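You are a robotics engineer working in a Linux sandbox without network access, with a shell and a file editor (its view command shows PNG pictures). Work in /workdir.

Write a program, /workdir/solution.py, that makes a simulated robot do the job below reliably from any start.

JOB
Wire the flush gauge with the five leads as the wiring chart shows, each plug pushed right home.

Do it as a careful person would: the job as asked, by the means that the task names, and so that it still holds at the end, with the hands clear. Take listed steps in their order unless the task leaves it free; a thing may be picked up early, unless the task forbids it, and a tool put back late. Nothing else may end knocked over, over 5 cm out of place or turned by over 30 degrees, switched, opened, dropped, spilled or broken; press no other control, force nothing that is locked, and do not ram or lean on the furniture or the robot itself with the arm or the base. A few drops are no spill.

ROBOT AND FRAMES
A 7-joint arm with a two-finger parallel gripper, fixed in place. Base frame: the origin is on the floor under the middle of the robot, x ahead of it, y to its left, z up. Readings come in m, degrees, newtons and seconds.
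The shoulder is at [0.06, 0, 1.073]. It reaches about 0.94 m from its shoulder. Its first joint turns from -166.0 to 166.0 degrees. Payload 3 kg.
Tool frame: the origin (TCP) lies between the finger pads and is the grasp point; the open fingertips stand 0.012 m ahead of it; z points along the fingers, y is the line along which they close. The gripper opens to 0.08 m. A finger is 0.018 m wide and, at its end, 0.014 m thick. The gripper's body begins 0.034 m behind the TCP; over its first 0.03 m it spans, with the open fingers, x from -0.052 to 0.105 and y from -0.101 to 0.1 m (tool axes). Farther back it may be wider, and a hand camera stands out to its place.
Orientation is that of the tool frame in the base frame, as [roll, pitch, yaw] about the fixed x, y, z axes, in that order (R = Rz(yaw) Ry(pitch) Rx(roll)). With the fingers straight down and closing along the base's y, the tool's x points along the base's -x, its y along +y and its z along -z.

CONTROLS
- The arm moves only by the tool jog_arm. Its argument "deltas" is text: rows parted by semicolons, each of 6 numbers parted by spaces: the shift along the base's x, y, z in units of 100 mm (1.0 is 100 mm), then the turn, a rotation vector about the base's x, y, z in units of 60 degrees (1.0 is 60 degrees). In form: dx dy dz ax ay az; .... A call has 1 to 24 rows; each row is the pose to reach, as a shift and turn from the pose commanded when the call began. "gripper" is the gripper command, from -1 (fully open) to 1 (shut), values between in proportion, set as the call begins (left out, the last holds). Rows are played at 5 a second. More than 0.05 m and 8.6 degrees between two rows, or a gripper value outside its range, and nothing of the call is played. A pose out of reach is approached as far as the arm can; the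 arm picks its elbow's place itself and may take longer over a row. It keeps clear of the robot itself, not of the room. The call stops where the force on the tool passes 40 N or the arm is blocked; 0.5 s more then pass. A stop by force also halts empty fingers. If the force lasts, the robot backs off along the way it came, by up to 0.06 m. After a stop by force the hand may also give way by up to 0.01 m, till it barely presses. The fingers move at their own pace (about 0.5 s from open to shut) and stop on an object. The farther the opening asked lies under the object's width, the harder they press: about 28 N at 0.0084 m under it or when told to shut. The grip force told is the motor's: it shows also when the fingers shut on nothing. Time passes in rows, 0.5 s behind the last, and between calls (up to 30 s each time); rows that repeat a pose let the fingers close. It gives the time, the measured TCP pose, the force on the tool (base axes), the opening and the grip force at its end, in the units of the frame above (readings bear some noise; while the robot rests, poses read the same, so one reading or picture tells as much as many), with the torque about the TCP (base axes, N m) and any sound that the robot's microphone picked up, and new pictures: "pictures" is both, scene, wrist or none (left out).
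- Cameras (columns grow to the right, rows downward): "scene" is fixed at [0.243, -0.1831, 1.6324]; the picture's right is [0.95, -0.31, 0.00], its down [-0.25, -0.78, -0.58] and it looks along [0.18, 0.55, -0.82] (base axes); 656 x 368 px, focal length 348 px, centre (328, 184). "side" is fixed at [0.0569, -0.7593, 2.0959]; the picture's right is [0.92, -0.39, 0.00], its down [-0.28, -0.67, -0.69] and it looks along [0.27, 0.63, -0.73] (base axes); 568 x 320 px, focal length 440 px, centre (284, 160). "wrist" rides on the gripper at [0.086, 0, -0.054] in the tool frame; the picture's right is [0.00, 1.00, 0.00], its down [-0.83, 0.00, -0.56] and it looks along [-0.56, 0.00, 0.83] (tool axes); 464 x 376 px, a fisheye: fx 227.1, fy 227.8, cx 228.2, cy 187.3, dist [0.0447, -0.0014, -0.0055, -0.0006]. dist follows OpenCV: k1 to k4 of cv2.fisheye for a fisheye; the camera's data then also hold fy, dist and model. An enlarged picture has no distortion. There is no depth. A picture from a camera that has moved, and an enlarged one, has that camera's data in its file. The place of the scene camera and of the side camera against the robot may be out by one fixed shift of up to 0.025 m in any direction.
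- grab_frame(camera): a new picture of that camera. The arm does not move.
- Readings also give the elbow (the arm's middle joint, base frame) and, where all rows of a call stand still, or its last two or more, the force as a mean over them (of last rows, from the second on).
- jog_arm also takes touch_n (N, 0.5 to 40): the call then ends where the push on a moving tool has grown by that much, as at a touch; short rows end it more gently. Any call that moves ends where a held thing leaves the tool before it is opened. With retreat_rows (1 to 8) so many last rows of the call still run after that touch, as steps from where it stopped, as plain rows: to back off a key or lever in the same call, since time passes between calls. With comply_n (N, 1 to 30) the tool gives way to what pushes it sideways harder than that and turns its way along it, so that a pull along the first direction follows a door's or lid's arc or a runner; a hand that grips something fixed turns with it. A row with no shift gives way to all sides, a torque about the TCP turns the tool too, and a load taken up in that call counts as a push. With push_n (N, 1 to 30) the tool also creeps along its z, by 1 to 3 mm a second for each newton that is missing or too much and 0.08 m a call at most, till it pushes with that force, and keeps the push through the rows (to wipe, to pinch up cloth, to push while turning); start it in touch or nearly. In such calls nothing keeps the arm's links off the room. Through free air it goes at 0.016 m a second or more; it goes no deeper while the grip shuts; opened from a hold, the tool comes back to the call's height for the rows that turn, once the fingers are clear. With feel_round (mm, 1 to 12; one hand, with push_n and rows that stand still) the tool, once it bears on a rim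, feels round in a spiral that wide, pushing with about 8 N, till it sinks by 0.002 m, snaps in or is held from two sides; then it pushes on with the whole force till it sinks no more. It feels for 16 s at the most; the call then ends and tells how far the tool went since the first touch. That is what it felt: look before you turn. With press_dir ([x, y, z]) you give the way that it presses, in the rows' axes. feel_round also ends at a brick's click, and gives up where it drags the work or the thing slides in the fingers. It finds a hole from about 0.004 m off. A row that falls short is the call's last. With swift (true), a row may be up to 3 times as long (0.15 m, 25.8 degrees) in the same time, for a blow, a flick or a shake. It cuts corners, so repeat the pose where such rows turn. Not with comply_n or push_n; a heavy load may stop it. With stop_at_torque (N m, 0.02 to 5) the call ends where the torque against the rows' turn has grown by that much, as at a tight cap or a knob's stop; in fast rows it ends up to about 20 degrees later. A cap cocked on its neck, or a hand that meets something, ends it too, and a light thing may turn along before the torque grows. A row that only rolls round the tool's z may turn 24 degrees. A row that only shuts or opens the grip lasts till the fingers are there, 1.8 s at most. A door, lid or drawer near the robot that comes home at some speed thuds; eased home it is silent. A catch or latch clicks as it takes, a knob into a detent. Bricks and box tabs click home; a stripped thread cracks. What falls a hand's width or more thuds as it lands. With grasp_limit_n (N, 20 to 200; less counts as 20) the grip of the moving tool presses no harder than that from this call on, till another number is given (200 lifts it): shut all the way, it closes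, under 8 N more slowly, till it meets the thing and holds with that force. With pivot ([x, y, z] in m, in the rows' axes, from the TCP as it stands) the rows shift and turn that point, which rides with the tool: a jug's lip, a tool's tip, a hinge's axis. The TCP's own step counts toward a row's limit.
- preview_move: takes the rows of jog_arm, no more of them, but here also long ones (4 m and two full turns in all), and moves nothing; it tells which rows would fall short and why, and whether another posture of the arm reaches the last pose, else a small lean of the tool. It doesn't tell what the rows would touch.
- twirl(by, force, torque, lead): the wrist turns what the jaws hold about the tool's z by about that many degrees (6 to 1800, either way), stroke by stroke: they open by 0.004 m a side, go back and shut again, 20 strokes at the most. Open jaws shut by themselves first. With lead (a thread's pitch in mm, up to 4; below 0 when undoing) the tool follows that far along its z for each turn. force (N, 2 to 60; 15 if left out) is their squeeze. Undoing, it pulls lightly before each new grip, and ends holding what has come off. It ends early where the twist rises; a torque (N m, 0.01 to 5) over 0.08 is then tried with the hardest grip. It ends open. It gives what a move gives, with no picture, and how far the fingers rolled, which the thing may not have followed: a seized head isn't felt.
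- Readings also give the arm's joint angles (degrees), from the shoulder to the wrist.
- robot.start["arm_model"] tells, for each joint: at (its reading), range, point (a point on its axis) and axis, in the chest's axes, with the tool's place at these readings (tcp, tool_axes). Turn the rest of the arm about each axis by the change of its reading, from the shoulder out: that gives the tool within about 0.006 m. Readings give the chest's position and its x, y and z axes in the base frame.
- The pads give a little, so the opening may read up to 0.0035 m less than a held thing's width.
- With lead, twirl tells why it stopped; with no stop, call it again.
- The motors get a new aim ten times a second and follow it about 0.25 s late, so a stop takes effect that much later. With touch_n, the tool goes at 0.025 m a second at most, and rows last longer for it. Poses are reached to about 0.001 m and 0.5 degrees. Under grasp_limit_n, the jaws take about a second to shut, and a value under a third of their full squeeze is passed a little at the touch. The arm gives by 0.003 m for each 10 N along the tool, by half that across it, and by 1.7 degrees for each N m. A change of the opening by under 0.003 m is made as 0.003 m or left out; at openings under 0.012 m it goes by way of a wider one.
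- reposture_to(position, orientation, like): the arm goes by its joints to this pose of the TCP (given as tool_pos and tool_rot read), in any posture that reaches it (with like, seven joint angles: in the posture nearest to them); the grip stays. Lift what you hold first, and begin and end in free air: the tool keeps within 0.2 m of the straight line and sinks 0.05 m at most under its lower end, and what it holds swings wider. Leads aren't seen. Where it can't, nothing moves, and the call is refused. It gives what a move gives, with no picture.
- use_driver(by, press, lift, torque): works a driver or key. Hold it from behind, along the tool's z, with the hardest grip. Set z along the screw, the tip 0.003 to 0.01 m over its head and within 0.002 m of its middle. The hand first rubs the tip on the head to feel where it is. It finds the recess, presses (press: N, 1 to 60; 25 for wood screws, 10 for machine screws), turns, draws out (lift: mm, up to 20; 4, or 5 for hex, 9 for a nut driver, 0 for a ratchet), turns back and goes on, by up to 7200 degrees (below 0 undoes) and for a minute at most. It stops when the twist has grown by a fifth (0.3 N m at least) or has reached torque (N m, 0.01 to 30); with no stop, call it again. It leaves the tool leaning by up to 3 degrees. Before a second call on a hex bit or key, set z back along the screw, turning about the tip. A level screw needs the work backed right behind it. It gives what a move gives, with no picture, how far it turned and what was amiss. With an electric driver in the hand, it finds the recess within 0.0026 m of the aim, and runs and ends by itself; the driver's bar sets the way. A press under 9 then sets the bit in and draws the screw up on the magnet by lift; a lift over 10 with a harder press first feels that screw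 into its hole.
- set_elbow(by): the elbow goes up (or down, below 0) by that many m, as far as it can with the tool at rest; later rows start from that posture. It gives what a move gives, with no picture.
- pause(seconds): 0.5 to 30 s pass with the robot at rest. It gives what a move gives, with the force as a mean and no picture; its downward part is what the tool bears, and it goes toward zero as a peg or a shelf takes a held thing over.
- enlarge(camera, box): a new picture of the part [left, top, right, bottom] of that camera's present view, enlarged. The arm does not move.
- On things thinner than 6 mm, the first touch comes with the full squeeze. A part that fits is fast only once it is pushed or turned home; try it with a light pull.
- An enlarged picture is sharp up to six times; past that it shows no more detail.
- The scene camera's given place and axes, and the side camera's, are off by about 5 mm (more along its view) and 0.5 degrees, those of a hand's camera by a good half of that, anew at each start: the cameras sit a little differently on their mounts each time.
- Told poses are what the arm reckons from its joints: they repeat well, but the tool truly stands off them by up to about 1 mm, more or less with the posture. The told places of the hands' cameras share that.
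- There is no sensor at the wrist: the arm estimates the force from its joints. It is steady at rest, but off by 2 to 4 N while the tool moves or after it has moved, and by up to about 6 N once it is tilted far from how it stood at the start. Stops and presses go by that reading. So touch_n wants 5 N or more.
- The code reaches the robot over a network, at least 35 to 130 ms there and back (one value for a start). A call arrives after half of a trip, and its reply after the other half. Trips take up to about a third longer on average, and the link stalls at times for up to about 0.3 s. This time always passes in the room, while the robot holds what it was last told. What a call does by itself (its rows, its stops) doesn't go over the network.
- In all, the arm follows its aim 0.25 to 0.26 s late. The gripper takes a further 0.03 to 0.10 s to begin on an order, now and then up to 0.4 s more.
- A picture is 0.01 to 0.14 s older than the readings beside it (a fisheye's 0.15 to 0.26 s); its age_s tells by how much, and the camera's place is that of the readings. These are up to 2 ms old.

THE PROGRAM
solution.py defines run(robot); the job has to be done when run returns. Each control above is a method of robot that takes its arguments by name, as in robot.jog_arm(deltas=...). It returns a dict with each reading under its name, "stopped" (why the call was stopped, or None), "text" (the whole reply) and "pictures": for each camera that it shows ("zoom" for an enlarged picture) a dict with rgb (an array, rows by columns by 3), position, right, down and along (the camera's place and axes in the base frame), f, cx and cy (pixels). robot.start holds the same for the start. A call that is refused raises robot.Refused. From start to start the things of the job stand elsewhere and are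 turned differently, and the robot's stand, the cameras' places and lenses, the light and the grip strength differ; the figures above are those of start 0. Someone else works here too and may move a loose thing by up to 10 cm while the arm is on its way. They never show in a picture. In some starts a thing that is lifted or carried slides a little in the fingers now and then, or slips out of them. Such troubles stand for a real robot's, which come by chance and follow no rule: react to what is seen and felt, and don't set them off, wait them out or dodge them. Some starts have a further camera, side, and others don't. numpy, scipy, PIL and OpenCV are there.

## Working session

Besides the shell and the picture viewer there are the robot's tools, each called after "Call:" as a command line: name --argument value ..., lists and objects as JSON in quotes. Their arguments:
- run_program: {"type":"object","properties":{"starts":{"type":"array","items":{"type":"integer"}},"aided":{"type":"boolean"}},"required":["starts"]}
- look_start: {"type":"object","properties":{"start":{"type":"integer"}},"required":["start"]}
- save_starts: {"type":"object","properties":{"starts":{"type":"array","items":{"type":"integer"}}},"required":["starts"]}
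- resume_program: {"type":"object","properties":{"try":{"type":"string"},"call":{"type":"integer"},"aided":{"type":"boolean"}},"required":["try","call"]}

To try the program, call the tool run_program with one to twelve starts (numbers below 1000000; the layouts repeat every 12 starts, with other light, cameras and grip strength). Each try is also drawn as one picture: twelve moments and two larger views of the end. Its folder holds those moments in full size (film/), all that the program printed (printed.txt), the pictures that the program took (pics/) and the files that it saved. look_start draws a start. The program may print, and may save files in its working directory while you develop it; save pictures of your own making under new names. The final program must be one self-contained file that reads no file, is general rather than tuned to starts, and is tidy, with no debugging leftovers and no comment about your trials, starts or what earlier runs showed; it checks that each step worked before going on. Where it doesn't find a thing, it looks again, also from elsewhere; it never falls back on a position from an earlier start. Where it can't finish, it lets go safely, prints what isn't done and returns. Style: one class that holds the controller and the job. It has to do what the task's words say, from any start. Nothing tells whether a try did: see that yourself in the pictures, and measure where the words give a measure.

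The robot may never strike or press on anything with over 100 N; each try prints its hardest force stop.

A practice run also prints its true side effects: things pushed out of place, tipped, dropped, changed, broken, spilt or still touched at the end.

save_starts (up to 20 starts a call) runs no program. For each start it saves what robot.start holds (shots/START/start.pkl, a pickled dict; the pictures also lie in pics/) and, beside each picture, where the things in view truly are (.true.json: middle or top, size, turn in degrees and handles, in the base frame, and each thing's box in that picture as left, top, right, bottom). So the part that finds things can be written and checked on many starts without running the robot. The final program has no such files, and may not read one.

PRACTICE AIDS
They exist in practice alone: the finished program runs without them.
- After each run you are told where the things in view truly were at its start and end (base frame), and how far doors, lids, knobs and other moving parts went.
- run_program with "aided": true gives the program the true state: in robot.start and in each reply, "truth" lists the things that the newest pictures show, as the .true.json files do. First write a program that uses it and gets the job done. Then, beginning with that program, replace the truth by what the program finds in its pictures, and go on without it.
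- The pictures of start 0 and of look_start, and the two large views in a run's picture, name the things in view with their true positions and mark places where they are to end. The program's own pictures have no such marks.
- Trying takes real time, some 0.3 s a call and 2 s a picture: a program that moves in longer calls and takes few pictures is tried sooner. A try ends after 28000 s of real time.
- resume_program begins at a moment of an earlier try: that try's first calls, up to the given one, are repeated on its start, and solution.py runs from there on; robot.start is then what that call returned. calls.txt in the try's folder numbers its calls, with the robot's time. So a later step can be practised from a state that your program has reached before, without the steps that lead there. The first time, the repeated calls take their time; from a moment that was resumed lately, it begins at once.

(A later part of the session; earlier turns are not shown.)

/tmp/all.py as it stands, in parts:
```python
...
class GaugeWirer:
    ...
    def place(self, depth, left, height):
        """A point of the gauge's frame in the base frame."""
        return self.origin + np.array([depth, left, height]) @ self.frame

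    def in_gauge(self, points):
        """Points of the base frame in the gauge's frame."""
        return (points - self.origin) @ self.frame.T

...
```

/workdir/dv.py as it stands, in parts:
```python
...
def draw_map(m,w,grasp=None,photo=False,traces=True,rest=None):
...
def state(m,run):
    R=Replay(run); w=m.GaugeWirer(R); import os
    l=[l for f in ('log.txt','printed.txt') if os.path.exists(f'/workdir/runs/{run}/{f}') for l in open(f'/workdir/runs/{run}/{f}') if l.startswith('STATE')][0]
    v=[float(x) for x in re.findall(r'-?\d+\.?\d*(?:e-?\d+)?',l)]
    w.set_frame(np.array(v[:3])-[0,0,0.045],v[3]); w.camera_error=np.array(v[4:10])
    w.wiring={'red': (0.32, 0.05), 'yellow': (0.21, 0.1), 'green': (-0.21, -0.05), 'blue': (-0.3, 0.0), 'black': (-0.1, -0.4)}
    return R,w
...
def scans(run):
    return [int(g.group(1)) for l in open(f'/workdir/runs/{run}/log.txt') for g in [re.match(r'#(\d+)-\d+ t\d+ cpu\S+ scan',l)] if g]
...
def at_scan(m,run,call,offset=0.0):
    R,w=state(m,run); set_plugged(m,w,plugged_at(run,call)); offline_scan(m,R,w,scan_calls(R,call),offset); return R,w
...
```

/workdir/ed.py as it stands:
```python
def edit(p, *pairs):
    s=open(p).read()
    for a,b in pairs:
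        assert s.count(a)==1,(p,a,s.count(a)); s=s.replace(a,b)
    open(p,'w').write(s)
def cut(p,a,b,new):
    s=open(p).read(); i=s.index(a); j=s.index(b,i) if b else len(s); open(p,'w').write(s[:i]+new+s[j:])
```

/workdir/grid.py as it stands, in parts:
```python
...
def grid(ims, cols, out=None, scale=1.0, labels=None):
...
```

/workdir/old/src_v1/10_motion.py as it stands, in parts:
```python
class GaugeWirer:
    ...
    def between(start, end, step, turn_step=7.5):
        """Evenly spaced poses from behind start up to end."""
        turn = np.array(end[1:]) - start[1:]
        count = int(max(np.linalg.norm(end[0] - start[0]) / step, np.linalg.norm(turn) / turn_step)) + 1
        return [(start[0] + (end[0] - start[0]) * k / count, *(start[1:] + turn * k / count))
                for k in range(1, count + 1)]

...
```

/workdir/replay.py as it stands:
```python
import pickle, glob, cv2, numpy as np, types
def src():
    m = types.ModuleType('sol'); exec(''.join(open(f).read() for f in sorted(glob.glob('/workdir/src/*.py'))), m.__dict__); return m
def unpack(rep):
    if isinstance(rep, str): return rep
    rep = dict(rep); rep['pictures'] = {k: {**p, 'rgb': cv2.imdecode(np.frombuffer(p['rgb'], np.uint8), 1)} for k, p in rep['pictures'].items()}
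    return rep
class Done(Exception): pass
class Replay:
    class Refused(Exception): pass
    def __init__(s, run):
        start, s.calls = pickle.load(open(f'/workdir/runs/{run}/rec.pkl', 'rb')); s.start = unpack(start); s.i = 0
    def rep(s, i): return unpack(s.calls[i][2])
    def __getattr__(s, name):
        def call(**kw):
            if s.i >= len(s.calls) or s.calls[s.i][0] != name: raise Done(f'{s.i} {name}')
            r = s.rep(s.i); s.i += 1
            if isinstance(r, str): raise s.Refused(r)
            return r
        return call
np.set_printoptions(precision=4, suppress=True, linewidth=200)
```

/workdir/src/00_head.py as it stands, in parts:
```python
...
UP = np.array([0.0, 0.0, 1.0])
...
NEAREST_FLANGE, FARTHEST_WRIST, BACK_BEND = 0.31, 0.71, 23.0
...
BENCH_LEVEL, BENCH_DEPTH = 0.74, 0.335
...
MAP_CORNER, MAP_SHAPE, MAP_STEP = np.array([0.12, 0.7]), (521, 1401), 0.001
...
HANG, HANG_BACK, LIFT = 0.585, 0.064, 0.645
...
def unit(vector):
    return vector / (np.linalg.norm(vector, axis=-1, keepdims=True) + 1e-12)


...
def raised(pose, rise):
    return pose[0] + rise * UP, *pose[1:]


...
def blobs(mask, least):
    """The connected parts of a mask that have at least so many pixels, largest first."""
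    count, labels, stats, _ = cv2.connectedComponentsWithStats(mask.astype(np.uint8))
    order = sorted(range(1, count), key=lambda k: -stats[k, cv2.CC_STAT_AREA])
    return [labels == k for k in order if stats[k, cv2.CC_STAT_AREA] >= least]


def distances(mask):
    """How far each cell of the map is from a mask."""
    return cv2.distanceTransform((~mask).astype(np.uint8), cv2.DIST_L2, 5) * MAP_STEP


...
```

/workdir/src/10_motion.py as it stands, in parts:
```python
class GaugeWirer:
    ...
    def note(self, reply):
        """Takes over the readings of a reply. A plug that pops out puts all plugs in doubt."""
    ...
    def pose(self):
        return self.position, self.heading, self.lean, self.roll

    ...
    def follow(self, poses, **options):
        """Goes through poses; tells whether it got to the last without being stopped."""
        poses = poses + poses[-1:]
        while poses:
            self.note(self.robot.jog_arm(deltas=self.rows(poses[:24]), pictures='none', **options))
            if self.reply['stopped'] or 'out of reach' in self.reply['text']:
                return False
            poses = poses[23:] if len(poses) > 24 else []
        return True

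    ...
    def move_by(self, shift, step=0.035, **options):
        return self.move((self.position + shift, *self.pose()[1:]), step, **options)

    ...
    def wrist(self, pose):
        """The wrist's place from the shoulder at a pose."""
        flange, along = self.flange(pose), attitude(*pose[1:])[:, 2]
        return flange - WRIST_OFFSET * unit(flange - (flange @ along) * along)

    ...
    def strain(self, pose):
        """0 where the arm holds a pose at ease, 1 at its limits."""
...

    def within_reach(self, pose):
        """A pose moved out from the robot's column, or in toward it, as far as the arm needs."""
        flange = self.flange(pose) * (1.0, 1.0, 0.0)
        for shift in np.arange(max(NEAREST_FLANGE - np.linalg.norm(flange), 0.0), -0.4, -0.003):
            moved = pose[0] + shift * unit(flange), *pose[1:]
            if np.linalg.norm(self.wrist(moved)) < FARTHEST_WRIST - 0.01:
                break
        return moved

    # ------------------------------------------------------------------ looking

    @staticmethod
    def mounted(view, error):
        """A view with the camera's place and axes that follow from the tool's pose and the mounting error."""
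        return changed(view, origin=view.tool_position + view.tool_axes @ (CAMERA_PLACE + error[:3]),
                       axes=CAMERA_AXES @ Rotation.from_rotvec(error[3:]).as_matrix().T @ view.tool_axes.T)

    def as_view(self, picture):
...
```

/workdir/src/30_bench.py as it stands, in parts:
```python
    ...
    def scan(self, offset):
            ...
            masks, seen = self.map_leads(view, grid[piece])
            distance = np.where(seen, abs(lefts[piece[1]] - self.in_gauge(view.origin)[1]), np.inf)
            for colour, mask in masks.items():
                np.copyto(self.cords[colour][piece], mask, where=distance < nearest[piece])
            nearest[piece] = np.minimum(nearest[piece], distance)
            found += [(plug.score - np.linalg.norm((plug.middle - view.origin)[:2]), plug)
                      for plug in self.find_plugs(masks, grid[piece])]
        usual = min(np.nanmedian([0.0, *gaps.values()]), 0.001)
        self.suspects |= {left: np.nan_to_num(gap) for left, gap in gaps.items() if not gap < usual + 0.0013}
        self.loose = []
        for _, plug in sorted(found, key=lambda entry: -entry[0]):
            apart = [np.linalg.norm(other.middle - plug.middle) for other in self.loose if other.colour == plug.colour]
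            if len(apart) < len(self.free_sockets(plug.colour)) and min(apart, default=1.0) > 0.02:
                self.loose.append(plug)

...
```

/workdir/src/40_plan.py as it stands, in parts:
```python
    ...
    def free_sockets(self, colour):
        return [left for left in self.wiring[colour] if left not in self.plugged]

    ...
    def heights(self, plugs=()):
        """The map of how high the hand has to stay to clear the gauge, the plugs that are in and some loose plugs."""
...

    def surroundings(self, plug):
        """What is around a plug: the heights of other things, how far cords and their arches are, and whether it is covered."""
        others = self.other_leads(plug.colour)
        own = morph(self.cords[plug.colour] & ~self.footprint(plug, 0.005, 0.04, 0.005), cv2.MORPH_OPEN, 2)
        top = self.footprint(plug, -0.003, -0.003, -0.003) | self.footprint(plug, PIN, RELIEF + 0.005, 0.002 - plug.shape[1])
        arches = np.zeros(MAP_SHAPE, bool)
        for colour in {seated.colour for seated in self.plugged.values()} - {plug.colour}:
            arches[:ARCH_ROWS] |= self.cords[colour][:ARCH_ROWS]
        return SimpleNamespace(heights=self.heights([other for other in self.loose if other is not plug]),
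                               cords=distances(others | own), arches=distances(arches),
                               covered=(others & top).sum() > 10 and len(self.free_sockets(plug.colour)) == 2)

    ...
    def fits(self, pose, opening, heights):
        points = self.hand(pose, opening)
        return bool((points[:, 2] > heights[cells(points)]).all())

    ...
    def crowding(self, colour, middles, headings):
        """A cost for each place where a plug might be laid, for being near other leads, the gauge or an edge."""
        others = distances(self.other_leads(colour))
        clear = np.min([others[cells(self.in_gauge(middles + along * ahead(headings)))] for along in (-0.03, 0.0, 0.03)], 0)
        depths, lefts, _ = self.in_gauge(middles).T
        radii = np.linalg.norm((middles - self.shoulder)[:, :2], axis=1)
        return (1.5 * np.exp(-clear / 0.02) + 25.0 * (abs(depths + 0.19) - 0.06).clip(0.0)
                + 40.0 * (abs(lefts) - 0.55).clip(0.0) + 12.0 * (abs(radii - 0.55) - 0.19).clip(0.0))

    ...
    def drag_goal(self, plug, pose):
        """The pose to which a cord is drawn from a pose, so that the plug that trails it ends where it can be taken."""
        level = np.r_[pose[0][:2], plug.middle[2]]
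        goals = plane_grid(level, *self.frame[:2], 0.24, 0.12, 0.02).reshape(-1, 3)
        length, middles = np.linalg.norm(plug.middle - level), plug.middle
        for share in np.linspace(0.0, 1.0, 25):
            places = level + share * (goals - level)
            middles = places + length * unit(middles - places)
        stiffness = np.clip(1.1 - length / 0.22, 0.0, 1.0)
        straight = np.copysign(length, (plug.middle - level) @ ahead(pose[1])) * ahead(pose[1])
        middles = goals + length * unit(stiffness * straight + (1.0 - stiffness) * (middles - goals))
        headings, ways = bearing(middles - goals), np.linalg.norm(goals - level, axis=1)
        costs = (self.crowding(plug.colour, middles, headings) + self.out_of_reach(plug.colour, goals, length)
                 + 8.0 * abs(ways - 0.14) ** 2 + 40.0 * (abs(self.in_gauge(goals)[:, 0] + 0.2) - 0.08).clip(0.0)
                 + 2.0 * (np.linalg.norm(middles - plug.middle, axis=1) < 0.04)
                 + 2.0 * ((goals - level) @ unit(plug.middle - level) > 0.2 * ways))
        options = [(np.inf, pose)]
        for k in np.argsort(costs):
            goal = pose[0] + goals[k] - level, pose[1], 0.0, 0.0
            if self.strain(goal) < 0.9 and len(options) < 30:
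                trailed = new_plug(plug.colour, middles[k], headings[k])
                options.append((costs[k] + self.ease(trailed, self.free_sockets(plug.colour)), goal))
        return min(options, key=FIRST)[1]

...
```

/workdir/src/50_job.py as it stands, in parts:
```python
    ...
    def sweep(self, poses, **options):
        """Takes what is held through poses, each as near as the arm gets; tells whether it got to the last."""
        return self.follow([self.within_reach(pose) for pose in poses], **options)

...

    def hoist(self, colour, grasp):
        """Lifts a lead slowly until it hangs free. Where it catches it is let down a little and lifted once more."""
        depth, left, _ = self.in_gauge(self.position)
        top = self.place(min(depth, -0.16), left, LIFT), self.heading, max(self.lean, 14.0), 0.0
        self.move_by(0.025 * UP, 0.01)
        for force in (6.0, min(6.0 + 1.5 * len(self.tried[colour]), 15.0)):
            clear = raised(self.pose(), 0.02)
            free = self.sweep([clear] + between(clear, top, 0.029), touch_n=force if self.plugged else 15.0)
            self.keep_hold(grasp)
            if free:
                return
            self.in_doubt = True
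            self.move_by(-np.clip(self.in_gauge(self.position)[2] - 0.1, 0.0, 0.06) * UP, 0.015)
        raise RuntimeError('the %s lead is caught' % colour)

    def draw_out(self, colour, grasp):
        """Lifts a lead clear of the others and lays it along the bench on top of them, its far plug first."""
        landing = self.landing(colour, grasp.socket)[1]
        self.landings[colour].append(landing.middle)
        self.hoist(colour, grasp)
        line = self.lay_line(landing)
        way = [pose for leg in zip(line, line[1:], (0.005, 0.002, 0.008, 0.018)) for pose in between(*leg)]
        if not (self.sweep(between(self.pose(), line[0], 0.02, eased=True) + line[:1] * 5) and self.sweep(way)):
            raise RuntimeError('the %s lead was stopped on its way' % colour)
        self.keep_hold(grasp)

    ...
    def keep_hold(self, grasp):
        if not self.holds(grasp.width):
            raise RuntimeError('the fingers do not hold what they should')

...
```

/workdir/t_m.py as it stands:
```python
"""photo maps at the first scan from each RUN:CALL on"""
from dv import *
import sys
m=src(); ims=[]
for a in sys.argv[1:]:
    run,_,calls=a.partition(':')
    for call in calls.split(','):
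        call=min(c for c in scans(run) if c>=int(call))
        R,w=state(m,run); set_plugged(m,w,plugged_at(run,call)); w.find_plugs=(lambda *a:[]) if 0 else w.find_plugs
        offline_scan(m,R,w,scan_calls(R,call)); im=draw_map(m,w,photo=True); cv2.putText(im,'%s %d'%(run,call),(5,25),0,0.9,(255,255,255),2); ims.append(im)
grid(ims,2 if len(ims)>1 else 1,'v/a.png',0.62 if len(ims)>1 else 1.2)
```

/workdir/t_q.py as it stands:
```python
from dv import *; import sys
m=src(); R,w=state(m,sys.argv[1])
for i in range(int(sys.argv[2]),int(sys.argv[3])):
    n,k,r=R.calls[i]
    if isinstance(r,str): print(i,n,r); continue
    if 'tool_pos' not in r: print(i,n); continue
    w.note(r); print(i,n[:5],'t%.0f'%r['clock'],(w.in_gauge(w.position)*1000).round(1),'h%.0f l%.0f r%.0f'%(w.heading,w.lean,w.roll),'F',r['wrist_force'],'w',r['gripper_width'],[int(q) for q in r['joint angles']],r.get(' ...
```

View /workdir/v/a.png

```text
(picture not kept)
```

```bash
cd /workdir; for s in 24 25 27 28 30 31 35; do echo == $s; python lg.py 029_start$s | grep -v "push 0.00[5-9]" | cut -c1-170; done
```

```text
== 24
#41 t61 drag green <G(-105,-380,12) h90 l0 o19 ->None>
#41 t61 drag_goal <P(-145,-360,12) h90 l0>
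#69 t108 connect green <G(-151,-408,16) h-95 l14 o23 ->-0.05>
#84 t198 draw_out landing (-140,-490,7)
#99 t234 scan plugged 1 MISSED bla(-132,-325,6) h-105 t90 FALSE <black(-128,-309,7) h90 s0.80>
#112 t234 connect green <G(-139,-421,16) h-100 l14 o23 ->-0.21>
#148 t308 drag blue <G(-102,44,14) h60 l18 o29 ->None>
#148 t308 drag_goal <P(-182,-16,14) h60 l0>
#178 t360 connect black <G(-132,-322,16) h-105 l14 o28 ->-0>
#193 t451 draw_out landing (-160,-540,7)
#221 t488 connect black <G(-159,-515,17) h-100 l28 o28 ->-0>
#257 t564 connect blue <G(-167,84,16) h95 l14 o23 ->-0>
#272 t644 draw_out landing (-150,80,7)
#299 t680 connect blue <G(-119,103,16) h80 l14 o23 ->0>
#334 t741 connect yellow <G(-232,331,16) h90 l14 o23 ->0.21>
#349 t818 draw_out landing (-140,-160,7)
#376 t853 connect yellow <G(-169,-90,16) h-60 l21 o23 ->0>
#411 t915 connect red <G(-289,243,16) h85 l21 o23 ->0.32 r12>
#426 t987 draw_out landing (-250,20,7)
#453 t1022 connect red <G(-280,-38,16) h270 l14 o23 ->0.05>
#497 t1095 gap -0 1.0
#1 t1095 work
== 25
#41 t56 connect black <G(-27,292,16) h85 l14 o28 ->-0>
#56 t143 draw_out landing (-220,-530,7)
#84 t179 replug black <G(-29,-100,54) h0 l15 o28 ->-0>
! #91 (-56,-100,54) h-0 l15 F[-1, 0, 1.5] w0.0182 pop
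#92 t247 draw_out landing (-160,-540,7)
! #102 (-35,-101,51) h2 l15 F[-4, -1, -2.4] w0.0182 stopped in row 5: it sank and bears again, or is held from two sides
#121 t290 connect black <G(-158,-480,17) h-80 l28 o28 ->-0>
#156 t357 connect blue <G(-137,147,16) h95 l14 o23 ->0>
#171 t436 draw_out landing (-200,-440,7)
#199 t471 connect blue <G(-216,-459,15) h-90 l7 o23 ->-0>
#235 t539 connect green <G(-194,317,16) h95 l14 o23 ->-0.05>
#250 t621 draw_out landing (-210,-490,7)
#278 t657 connect green <G(-131,-534,16) h-85 l14 o23 ->-0.21>
#314 t720 connect yellow <G(-300,366,16) h95 l14 o23 ->0.21>
#329 t797 draw_out landing (-140,-170,7)
#356 t830 connect yellow <G(-143,-182,16) h-90 l14 o23 ->0>
#392 t891 connect red <G(-250,301,16) h85 l14 o23 ->0.05>
#407 t972 draw_out landing (-190,-390,7)
#435 t1007 connect red <G(-207,-407,16) h-95 l21 o23 ->0.32 r12>
#478 t1082 gap -0 1.0
#1 t1082 work
== 27
#41 t60 drag black <G(-66,-277,12) h105 l0 o21 ->None>
#41 t60 drag_goal <P(-226,-237,12) h105 l0>
#69 t114 connect black <G(-132,-388,16) h-45 l14 o28 ->-0>
#86 t198 draw_out landing (-250,-530,7)
#100 t236 scan plugged 1 MISSED bla(-321,-512,6) h-98 t90 FALSE <black(-313,-484,7) h-95 s0.75>
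#113 t236 drag black <G(-307,-420,12) h90 l0 o19 ->None>
#113 t236 drag_goal <P(-227,-440,12) h90 l0>
#140 t284 connect black <G(-244,-524,17) h-110 l28 o28 ->-0>
#175 t352 connect blue <G(-141,-327,16) h-95 l14 o23 ->0>
#190 t434 draw_out landing (-240,-430,7)
#218 t472 connect blue <G(-243,-368,16) h-85 l14 o23 ->-0>
#253 t540 connect green <G(-167,-412,16) h-85 l14 o23 ->-0.05>
#268 t621 draw_out landing (-230,-480,7)
#296 t658 connect green <G(-225,-502,16) h-90 l14 o23 ->-0.21>
#334 t725 connect yellow <G(-246,310,16) h100 l14 o23 ->0.21>
#349 t800 draw_out landing (-250,-30,7)
#376 t835 connect yellow <G(-275,-50,18) h-90 l7 o23 ->0>
#412 t903 connect red <G(-296,248,16) h90 l14 o23 ->0.32 r12>
#427 t976 draw_out landing (-250,10,7)
#454 t1010 connect red <G(-240,-44,16) h-85 l14 o23 ->0.05>
#479 t1066 gap 0.32 -1.4
#496 t1080 gap -0 1.3
#476 t1080 scan plugged 10 SUSPECTS {-0.4: np.float64(0.0012666666666665647)}
#499 t1080 replug black <G(-29,-400,55) h0 l28 o28 ->-0>
! #506 (-58,-400,53) h-0 l28 F[1, 1, 0.1] w0.0183 pop
#1 t1134 work
== 28
#41 t59 connect black <G(-112,-226,16) h-95 l14 o28 ->-0>
#56 t148 draw_out landing (-130,-540,7)
#84 t183 drag black <G(-197,-494,12) h135 l0 o19 ->None>
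#84 t183 drag_goal <P(-157,-414,12) h135 l0>
#111 t233 replug black <G(-19,-100,54) h0 l14 o28 ->-0>
! #118 (-47,-99,53) h0 l14 F[-0, 1, -1.0] w0.0182 pop
#119 t300 draw_out landing (-140,-480,7)
#146 t338 drag black <G(-137,-373,12) h90 l0 o18 ->None>
#146 t338 drag_goal <P(-137,-333,12) h90 l0>
#173 t381 connect black <G(-136,-399,17) h-90 l28 o28 ->-0>
#209 t446 connect yellow <G(-155,426,16) h100 l14 o23 ->0.21>
#224 t524 draw_out landing (-130,-180,7)
#251 t559 connect yellow <G(-96,-193,16) h-80 l14 o23 ->0>
#287 t632 connect blue <G(-153,290,16) h90 l14 o23 ->0>
#302 t714 draw_out landing (-150,-450,7)
#330 t750 connect blue <G(-154,-393,17) h-90 l28 o23 ->-0>
#367 t822 connect green <G(-169,145,16) h85 l14 o23 ->-0.05>
#382 t902 draw_out landing (-190,-490,7)
#410 t939 connect green <G(-198,-482,15) h-95 l7 o23 ->-0.21>
#446 t1008 connect red <G(-263,406,16) h100 l14 o23 ->0.32>
#461 t1082 draw_out landing (-250,-20,7)
#488 t1117 connect red <G(-262,-37,16) h270 l14 o23 ->0.05>
#515 t1171 gap 0.32 -1.0
#1 t1186 work
== 30
#41 t59 drag black <G(-87,161,12) h90 l0 o21 ->None>
#41 t59 drag_goal <P(-147,41,12) h90 l0>
#70 t104 drag black <G(-95,138,12) h105 l0 o22 ->None>
#70 t104 drag_goal <P(-135,18,12) h105 l0>
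#98 t152 connect black <G(-155,88,16) h120 l14 o28 ->-0>
#113 t235 draw_out landing (-130,-540,7)
#141 t271 connect black <G(-126,-506,17) h-90 l28 o28 ->-0>
#176 t335 connect blue <G(-30,-265,16) h-90 l14 o23 ->0>
#191 t415 draw_out landing (-190,-440,7)
#219 t454 connect blue <G(-192,-462,16) h-90 l14 o23 ->-0>
#255 t517 connect green <G(-179,245,16) h85 l14 o23 ->-0.05>
#270 t599 draw_out landing (-210,-490,7)
! #281 (-26,-50,49) h0 l12 F[-2, -2, -0.8] w0.0137 stopped in row 5: it sank and bears again, or is held from two sides
#283 t621 push 0.0029
#285 t625 push 0.0017
#287 t628 push -0.0002
#289 t632 push -0.0001
#291 t637 push 0.0036
#280 t637 insert False at (-21,-49,47) F[-28, -3, -0.3] w0.0137
#270 plug_in TROUBLE the green plug did not go home | at (-40,-49,49) w0.0137
#313 t673 connect green <G(-126,72,16) h10 l14 o23 ->-0.21>
#328 t747 draw_out landing (-140,170,7)
#338 t759 push 0.0012
#357 t784 connect green <G(-153,100,16) h80 l14 o23 ->-0.05>
#392 t844 connect red <G(-191,418,16) h80 l14 o23 ->0.32>
#407 t918 draw_out landing (-190,30,7)
#434 t953 connect red <G(-205,-39,15) h-80 l7 o23 ->0.05>
#469 t1023 connect yellow <G(-290,283,16) h105 l14 o23 ->0.21>
#484 t1100 draw_out landing (-130,-180,7)
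#511 t1135 drag yellow <G(-182,6,12) h105 l0 o19 ->None>
#511 t1135 drag_goal <P(-122,66,12) h105 l0>
#538 t1180 connect yellow <G(-123,-183,16) h-75 l14 o23 ->0>
#1 t1247 work
== 31
#41 t56 connect black <G(-81,262,16) h95 l14 o28 ->-0>
#56 t140 draw_out landing (-210,-540,7)
#85 t177 connect black <G(-219,-519,17) h-95 l28 o28 ->-0>
#123 t247 connect blue <G(-116,164,16) h95 l14 o23 ->0>
#138 t327 draw_out landing (-190,-440,7)
#166 t364 connect blue <G(-190,-372,17) h-65 l0 o23 ->-0 r-12>
#203 t426 connect yellow <G(-197,359,16) h95 l14 o23 ->0.21>
#218 t505 draw_out landing (-140,-200,7)
#246 t540 drag yellow <G(-100,-161,12) h105 l0 o21 ->None>
#246 t540 drag_goal <P(-160,-121,12) h105 l0>
#275 t586 connect yellow <G(-141,-189,16) h-75 l14 o23 ->0>
#311 t659 connect green <G(-171,293,16) h95 l14 o23 ->-0.05>
#326 t742 draw_out landing (-210,-490,7)
#354 t777 connect green <G(-259,-509,15) h-100 l7 o23 ->-0.21>
#392 t847 connect red <G(-301,341,16) h90 l14 o23 ->0.32>
#407 t921 draw_out landing (-240,20,7)
#434 t955 connect red <G(-247,28,16) h-75 l14 o23 ->0.05>
#1 t1023 work
== 35
#41 t60 connect black <G(-124,-424,16) h-95 l14 o28 ->-0>
#56 t144 draw_out landing (-210,-540,7)
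#84 t180 connect black <G(-208,-494,17) h-90 l28 o28 ->-0>
! #100 (-56,-399,70) h-0 l28 F[1, -0, 0.4] w0.0181 OUT OF REACH
#102 t224 push 0.0001008
! #107 (-30,-399,200) h-0 l28 F[1, -0, -1.4] w0.0272 OUT OF REACH
#120 t256 connect green <G(-142,331,16) h85 l14 o23 ->-0.05>
#137 t342 draw_out landing (-250,-480,7)
#165 t378 connect green <G(-250,-430,16) h-90 l14 o23 ->-0.21>
#201 t449 connect blue <G(-185,253,17) h95 l0 o23 ->0>
#216 t529 draw_out landing (-250,-430,7)
#231 t565 scan plugged 5 MISSED blu(-366,-30,-262) h-134 t2
#244 t565 replug blue <G(-23,-0,55) h0 l0 o23 ->0>
! #251 (-51,0,55) h0 l0 F[0, 0, -0.2] w0.0135 pop
#252 t631 draw_out landing (-190,-440,7)
#279 t667 connect blue <G(-151,-458,15) h-80 l7 o23 ->-0>
#314 t727 connect yellow <G(-226,455,16) h85 l21 o23 ->0.21>
#329 t805 draw_out landing (-150,-180,7)
#357 t839 connect yellow <G(-183,-195,17) h-105 l0 o23 ->0>
#393 t907 connect red <G(-187,376,16) h80 l14 o23 ->0.05>
#408 t989 draw_out landing (-250,-380,7)
#436 t1023 connect red <G(-237,-349,16) h-90 l21 o23 ->0.32 r12>
#462 t1086 gap 0.32 -1.3
#1 t1100 work
```

```bash
cd /workdir; python lg.py 029_start35 201 244 f; python t_q.py 029_start35 214 232;  python t_m.py 029_start35:188,231
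```

```text
#201 t449 CHOICE connect blue <G(-185,253,17) h95 l0 o23 ->0.0>
#201-206 t456 side_view h5 l14
#210-212 t465 sight <blue(-185.6,266.2,7.2) h94.4 p-0.1 s0.69> from <blue(-186.0,265.0,7.2) h95.1 s0.92> TRUE blu(-184,265,8) h94 t90
#212-216 t473 take at (-184.7,259.4,17.1) F[-0.1, -0.2, 1.4] w0.0135
#216-224 t529 draw_out landing (-250,-430,7)
! #227 (-22.7,0.6,54.6) h0 l-0 F[-23.0, -3.9, 6.8] w0.0135 snap
#227-228 t542 push 0.0072
#226-228 t542 insert True at (-22.7,0.6,54.6) F[-23.0, -3.9, 6.8] w0.0135
#231-244 t565 scan red(-186,378,85) red(-295,-207,-105) yel(-243,-111,-115) yel(-225,461,85) plugged 5 MISSED blu(-366,-30,-262) h-134 t2
#244 t565 CHOICE replug blue <G(-23,-0,55) h0 l0 o23 ->0.0>
214 jog_a t471 [-184.7  259.4   17.1] h95 l0 r0 F [0.0, -0.2, 1.6] w 0.0228 [51, 49, 1, 92, -1, 38, -40]   
215 jog_a t473 [-184.7  259.4   17.1] h95 l0 r0 F [-0.1, -0.2, 1.4] w 0.0135 [51, 49, 1, 92, -1, 38, -40]   
216 jog_a t474 [-184.6  259.2   42.5] h95 l0 r0 F [-0.3, -1.9, -0.8] w 0.0135 [51, 46, 1, 93, -1, 40, -40]   
217 jog_a t500 [-229.4  206.6  644.7] h95 l14 r0 F [-0.3, 0.1, -0.5] w 0.0135 [45, 15, 7, 53, 7, 100, -40]   
218 jog_a t505 [-238.5  -32.4  644.6] h93 l14 r-0 F [0.7, -0.9, -0.1] w 0.0135 [37, -19, -5, 94, 10, 97, -58]   
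219 jog_a t511 [-249.2 -323.1  645.6] h90 l14 r0 F [-1.2, 1.0, 0.3] w 0.0135 [29, -32, -26, 99, 0, 108, -82]   
220 jog_a t514 [-250.6 -335.8  644.1] h90 l14 r-0 F [-1.5, 1.7, -0.6] w 0.0135 [29, -33, -27, 99, 0, 108, -84]   
221 jog_a t519 [-250.  -324.9  579.2] h90 l14 r0 F [-0.5, -2.5, 2.4] w 0.0135 [27, -38, -25, 114, -1, 99, -83]   
222 jog_a t525 [-249.7 -162.6  469.9] h90 l14 r-0 F [0.4, -1.9, 2.1] w 0.0135 [30, -38, -12, 135, 5, 77, -70]   
223 jog_a t529 [-250.    34.   270.2] h90 l14 r0 F [-0.6, -1.7, 1.2] w 0.0135 [41, -11, 0, 144, 16, 39, -61]   
224 jog_a t534 [-51.4  -0.   69.2] h0 l0 r0 F [-0.5, -0.2, 3.1] w 0.0135 [37, 34, -8, 112, 8, 33, 22]   
225 jog_a t535 [-51.3   0.2  55.6] h0 l0 r0 F [-1.0, -0.7, 1.7] w 0.0135 [36, 36, -8, 111, 9, 32, 21]   
226 jog_a t539 [-29.9   0.4  54.7] h-0 l0 r0 F [-7.4, 0.3, 1.6] w 0.0135 [35, 38, -8, 107, 9, 34, 21]   
227 jog_a t542 [-22.7   0.6  54.6] h0 l-0 r-0 F [-23.0, -3.9, 6.8] w 0.0135 [35, 39, -8, 105, 9, 36, 21] snap  
228 jog_a t544 [-22.7   0.5  54.6] h0 l-0 r-0 F [-2.2, -1.2, 0.7] w 0.0224 [35, 39, -8, 105, 9, 36, 21]   
229 jog_a t545 [-18.5  -0.1  55.1] h-0 l0 r-0 F [-1.2, -0.7, 0.8] w 0.0224 [35, 39, -8, 104, 8, 35, 21]   
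230 jog_a t547 [-19.3  -0.4 104.1] h-0 l0 r-0 F [-0.1, -0.9, -1.1] w 0.0224 [35, 34, -9, 106, 7, 40, 22]   
231 jog_a t549 [-19.1  -0.5 220.6] h-0 l0 r-0 F [0.5, -0.1, 0.8] w 0.0224 [36, 23, -10, 104, 4, 52, 23]   
```

View /workdir/v/a.png

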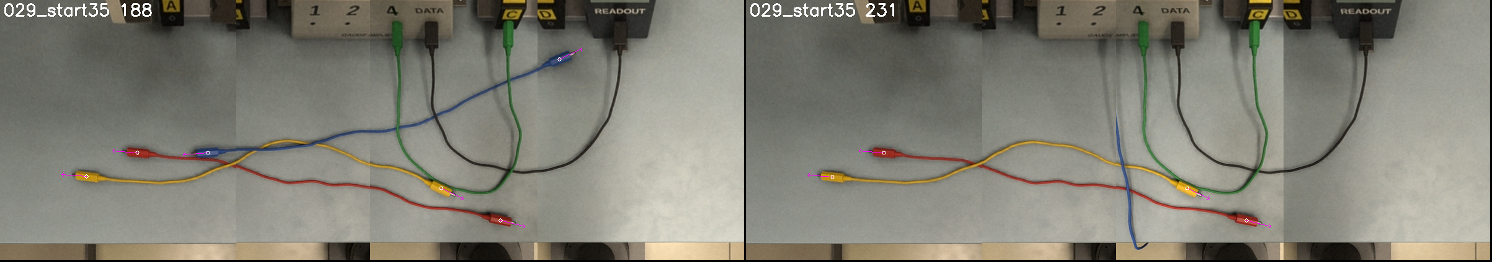

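View /workdir/runs/029_start35/film.png

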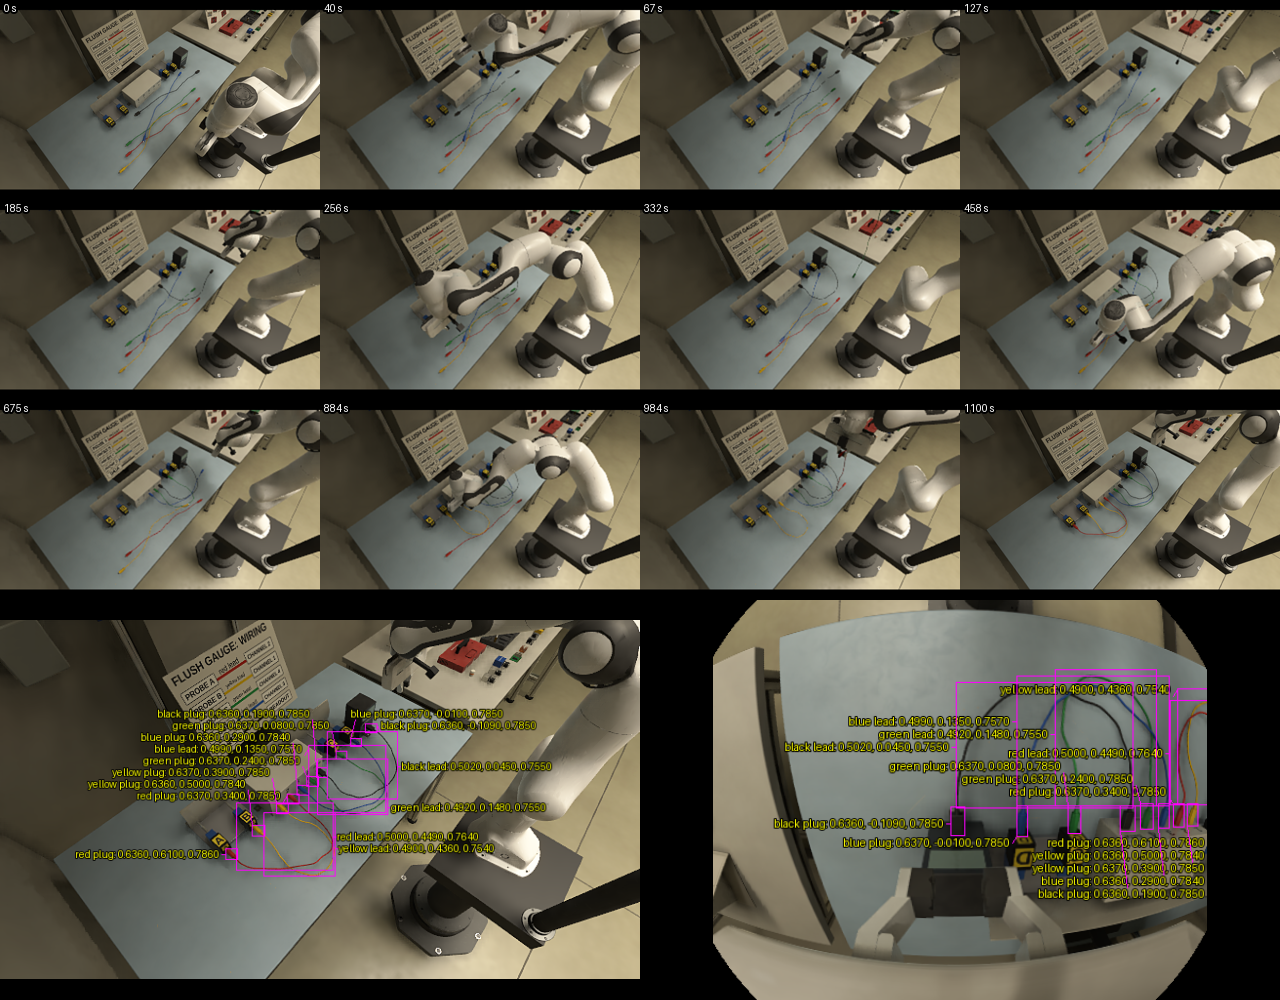

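```bash
cd /workdir; cat > t_i2.py <<'E'
from dv import *; import sys,glob,os
m=src()
for d in sorted(glob.glob('runs/'+sys.argv[1])):
    run=os.path.basename(d); R,w=state(m,run); L=open(d+'/log.txt').read().split('\n'); first=False; out=[]
    for l in L:
        if 'CHOICE' in l: first=False; col=l.split()[4]; sock=re.search(r'->(\S+)',l).group(1)
        if ' draw_out ' in l: first=True
        g=re.match(r'#(\d+)-(\d+) .* insert (True|False)',l)
        if g:
            a,b=int(g.group(1)),int(g.group(2)); w.note(R.calls[a-1][2]); p0=w.in_gauge(w.position); l0=w.lean; s=''
            for n,kw,r in R.calls[a:b]:
                w.note(r); p=(w.in_gauge(w.position)-p0-[0.028,0,0])*1000
                s+=(' F' if 'feel_round' in kw else ' T' if 'touch_n' in kw else ' l%+.0f'%(w.lean-l0))+('(%.1f,%.1f,%.1f)'%tuple(p) if 'touch_n' in kw or 'feel_round' in kw else '')
            out.append((first,'%s %s %s %s l%.0f%s %s'%(run[-2:],'1st' if first else '2nd',col[:3],sock,l0,s,'' if g.group(3)=='True' else 'FAIL')))
    for f,o in out:
        if f or len(sys.argv)>2: print(o)
E
python t_i2.py '029*'
```

```text
24 1st gre -0.05 l21 T(-5.8,0.1,-0.8) T(1.7,-0.0,-0.8) 
24 1st bla -0.1 l15 T(-6.2,0.5,-0.7) T(1.3,-0.0,-0.5) 
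24 1st blu -0.3 l14 T(-6.7,-0.3,-0.7) T(0.9,-0.3,-1.0) 
24 1st yel 0.21 l14 T(-6.3,-0.4,0.3) T(1.4,-0.4,0.2) 
24 1st red 0.32 l20 T(-5.5,-0.1,-1.3) T(2.2,0.4,-1.5) 
25 1st bla -0.1 l15 T(-7.8,-0.2,0.1) T(0.3,-0.5,0.2) 
25 1st bla -0.1 l15 T(-9.4,-0.3,-3.1) F(-7.6,-2.0,-2.9) l-5 T(0.1,-0.9,0.4) 
25 1st blu 0.0 l14 T(-6.8,-0.7,-1.4) T(1.0,-0.8,-1.1) 
25 1st gre -0.05 l14 T(-6.7,-1.1,0.8) T(0.9,-1.3,0.7) 
25 1st yel 0.21 l14 T(-7.0,-0.4,-1.0) T(1.1,-0.5,-0.6) 
25 1st red 0.05 l14 T(-6.2,-0.4,-0.8) T(2.1,-0.1,-0.6) 
27 1st bla -0.1 l16 T(-8.2,-0.1,-0.5) T(-0.8,0.2,-0.5) 
27 1st blu 0.0 l14 T(-7.0,-0.6,0.5) T(0.1,-0.4,0.8) 
27 1st gre -0.05 l14 T(-7.5,0.2,0.2) T(0.5,0.3,0.3) 
27 1st yel 0.21 l14 T(-8.4,-0.4,-0.7) T(-1.1,-0.1,-0.5) 
27 1st red 0.32 l14 T(-10.8,0.8,0.6) F(-1.1,1.0,1.1) 
28 1st bla -0.1 l14 T(-7.6,-0.5,0.1) T(-0.3,-0.8,0.1) 
28 1st bla -0.1 l14 T(-6.5,-0.1,-0.1) T(0.9,-0.3,-0.1) 
28 1st yel 0.21 l13 T(-6.6,0.3,-0.1) T(1.6,0.4,-0.2) 
28 1st blu 0.0 l13 T(-5.9,-0.1,0.5) T(1.1,-0.1,0.6) 
28 1st gre -0.05 l13 T(-6.6,-1.1,-0.4) T(0.7,-0.9,-0.7) 
28 1st red 0.32 l14 T(-7.2,-0.8,0.6) T(0.9,-0.9,0.6) 
30 1st bla -0.1 l14 T(-7.3,0.2,-0.6) T(-0.5,0.4,0.0) 
30 1st blu 0.0 l14 T(-10.2,1.2,-0.3) F(-0.7,0.1,-2.6) 
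30 1st gre -0.05 l14 T(-9.7,1.5,-0.7) F(-7.4,0.2,-4.4) l-6 T(-3.9,0.6,-3.6) l-10 T(-2.4,0.7,-2.0) l+5 T(-4.6,0.7,-7.4) l+10 T(-5.1,0.6,-9.5) l-0 T(-1.9,0.8,-7.2) FAIL
30 1st gre -0.21 l14 T(-6.6,-0.5,-0.4) T(-5.4,-0.4,-0.4) l-4 T(0.7,-0.4,1.7) 
30 1st red 0.32 l14 T(-8.0,0.9,-0.9) T(-0.7,1.5,-0.8) 
30 1st yel 0.21 l13 T(-8.2,-0.1,-1.8) T(-1.4,0.3,-1.5) 
31 1st bla -0.1 l15 T(-8.6,-0.1,-0.7) T(-1.3,0.2,-0.5) 
31 1st blu 0.0 l14 T(-7.9,0.2,-0.7) T(-1.0,0.8,-0.7) 
31 1st yel 0.21 l14 T(-8.1,-0.2,-0.4) T(-0.5,0.2,-0.3) 
31 1st gre -0.05 l14 T(-8.2,0.7,0.1) T(-1.1,0.8,0.2) 
31 1st red 0.32 l14 T(-7.6,0.6,-1.2) T(-0.3,0.9,-1.2) 
32 1st bla -0.1 l8 T(-8.8,0.3,-0.8) T(-0.5,-0.3,-0.9) 
32 1st blu 0.0 l14 T(-8.3,-0.5,-0.3) F(-5.2,0.3,-6.4) l+5 T(-2.6,-0.5,-12.5) l+10 T(-0.1,-0.6,-16.8) FAIL
32 1st blu -0.3 l14 T(-7.6,-0.8,-0.3) T(0.1,-0.8,-0.4) 
32 1st gre -0.05 l14 T(-12.4,-0.5,-0.4) F(-1.9,-1.4,1.6) 
32 1st red 0.32 l21 T(-6.3,-0.0,-1.1) T(0.6,-0.0,-1.3) 
35 1st bla -0.1 l14 T(-5.9,0.4,-0.4) T(1.3,0.2,0.0) 
35 1st gre -0.05 l14 T(-6.6,-0.6,-0.3) T(0.8,-0.5,-0.1) 
35 1st blu 0.0 l0 T(-6.6,0.3,-0.9) T(0.6,0.4,-1.0) 
35 1st blu 0.0 l1 T(-7.0,-0.1,-1.4) T(-0.1,0.1,-1.1) 
35 1st yel 0.21 l21 T(-6.9,0.2,-1.6) T(0.4,0.4,-1.7) 
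35 1st red 0.05 l14 T(-7.4,-0.5,0.3) T(0.3,-0.3,0.0) 
```

```bash
cd /workdir; mkdir -p old/v5; cp src/*.py old/v5/; python - <<'E'
from ed import *
edit('src/10_motion.py',
 ("        poses = poses + poses[-1:]\n", "        poses = [pose for leg in zip([self.pose()] + poses, poses + poses[-1:]) for pose in between(*leg, 0.046)]\n"))
cut('src/10_motion.py','    def within_reach','    # ------------------------------------------------------------------ looking',
'''    def within_reach(self, pose):
        """A pose moved out from the robot's column, or along the bench toward it, as far as the arm needs."""
        flange = self.flange(pose) * (1.0, 1.0, 0.0)
        position = pose[0] + max(NEAREST_FLANGE - np.linalg.norm(flange), 0.0) * unit(flange)
        nearest = self.place(-BENCH_DEPTH / 2, self.in_gauge(self.shoulder)[1], self.in_gauge(position)[2])
        for share in np.arange(0.0, 1.0, 0.005):
            moved = position + share * (nearest - position), *pose[1:]
            if np.linalg.norm(self.wrist(moved)) < FARTHEST_WRIST - 0.01:
                break
        return moved

''')
cut('src/50_job.py','    def hoist','    def draw_out',
'''    def hoist(self, colour, grasp):
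        """Lifts a lead slowly until it hangs free over the middle of the bench, where nothing that it brings along can fall off.

        Where it catches it is let down a little and lifted once more.
        """
        depth, left, _ = self.in_gauge(self.position)
        angles = self.heading, max(self.lean, 14.0), 0.0
        top = self.place(-0.16, left, LIFT), *angles
        self.move_by(0.025 * UP, 0.01)
        for force in (6.0, min(6.0 + 1.5 * len(self.tried[colour]), 15.0)):
            clear = raised(self.pose(), 0.02)
            bend = self.place(np.clip(depth, -0.16, -0.08), left, max(self.in_gauge(clear[0])[2], 0.25)), *angles
            way = [clear] + between(clear, bend, 0.03) + between(bend, top, 0.035)
            free = self.sweep(way, touch_n=force if self.plugged else 15.0)
            self.keep_hold(grasp)
            if free:
                return
            self.in_doubt = True
            self.move_by(-np.clip(self.in_gauge(self.position)[2] - 0.1, 0.0, 0.06) * UP, 0.015)
        raise RuntimeError('the %s lead is caught' % colour)

''')
edit('src/30_bench.py',("usual + 0.0013","usual + 0.0017"))
edit('src/40_plan.py',
 ("25.0 * (abs(depths + 0.19) - 0.06).clip(0.0)","25.0 * (abs(depths + 0.175) - 0.045).clip(0.0)"),
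 ("        options = [(np.inf, pose)]\n","        options, heights = [(np.inf, pose)], self.heights()\n"),
 ("            if self.strain(goal) < 0.9 and len(options) < 30:\n",
  "            if len(options) < 30 and self.strain(goal) < 0.9 and all(\n                    self.fits(raised(passed, 0.01), 0.03, heights) for passed in between(pose, goal, 0.01)):\n"),
 ("    def surroundings(self, plug):", '''    def overlaid(self, colour):
        """Tells whether a loose lead lies on a lead: whether that one is seen in several pieces beside it."""
        loose = [self.cords[other] for other in self.wiring if other != colour and len(self.free_sockets(other)) == 2]
        beside = distances(np.any([np.zeros(MAP_SHAPE, bool)] + loose, 0)) < 0.0045
        whole = self.cords[colour] | (distances(self.cords[colour]) < 0.006) & ~beside
        return sum((piece & beside & self.cords[colour]).any() for piece in blobs(whole, 300)) > 1

    def surroundings(self, plug):'''))
E
cat > t_ov.py <<'E'
from dv import *; import sys,glob,os
m=src(); ims=[]
for a in sys.argv[1:]:
    run,_,call=a.partition(':'); call=min(c for c in scans(run) if c>=int(call or 0))
    R,w=at_scan(m,run,call); im=draw_map(m,w,photo=True)
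    s=' '.join(c for c in w.wiring if len(w.free_sockets(c))==2 and w.overlaid(c)); print(a,s)
    cv2.putText(im,'%s: %s'%(a,s),(5,25),0,0.9,(255,0,255),2); ims.append(im[:, 50:1150])
grid(ims,2,'v/a.png',0.85)
E
python t_ov.py 029_start24 029_start25 029_start27 029_start28 029_start30 029_start31 029_start32 029_start35
```

```text
029_start24 green black
029_start25 yellow
029_start27 yellow green
029_start28 red yellow black
029_start30 red
029_start31 yellow
029_start32 red yellow
029_start35 red green black
```

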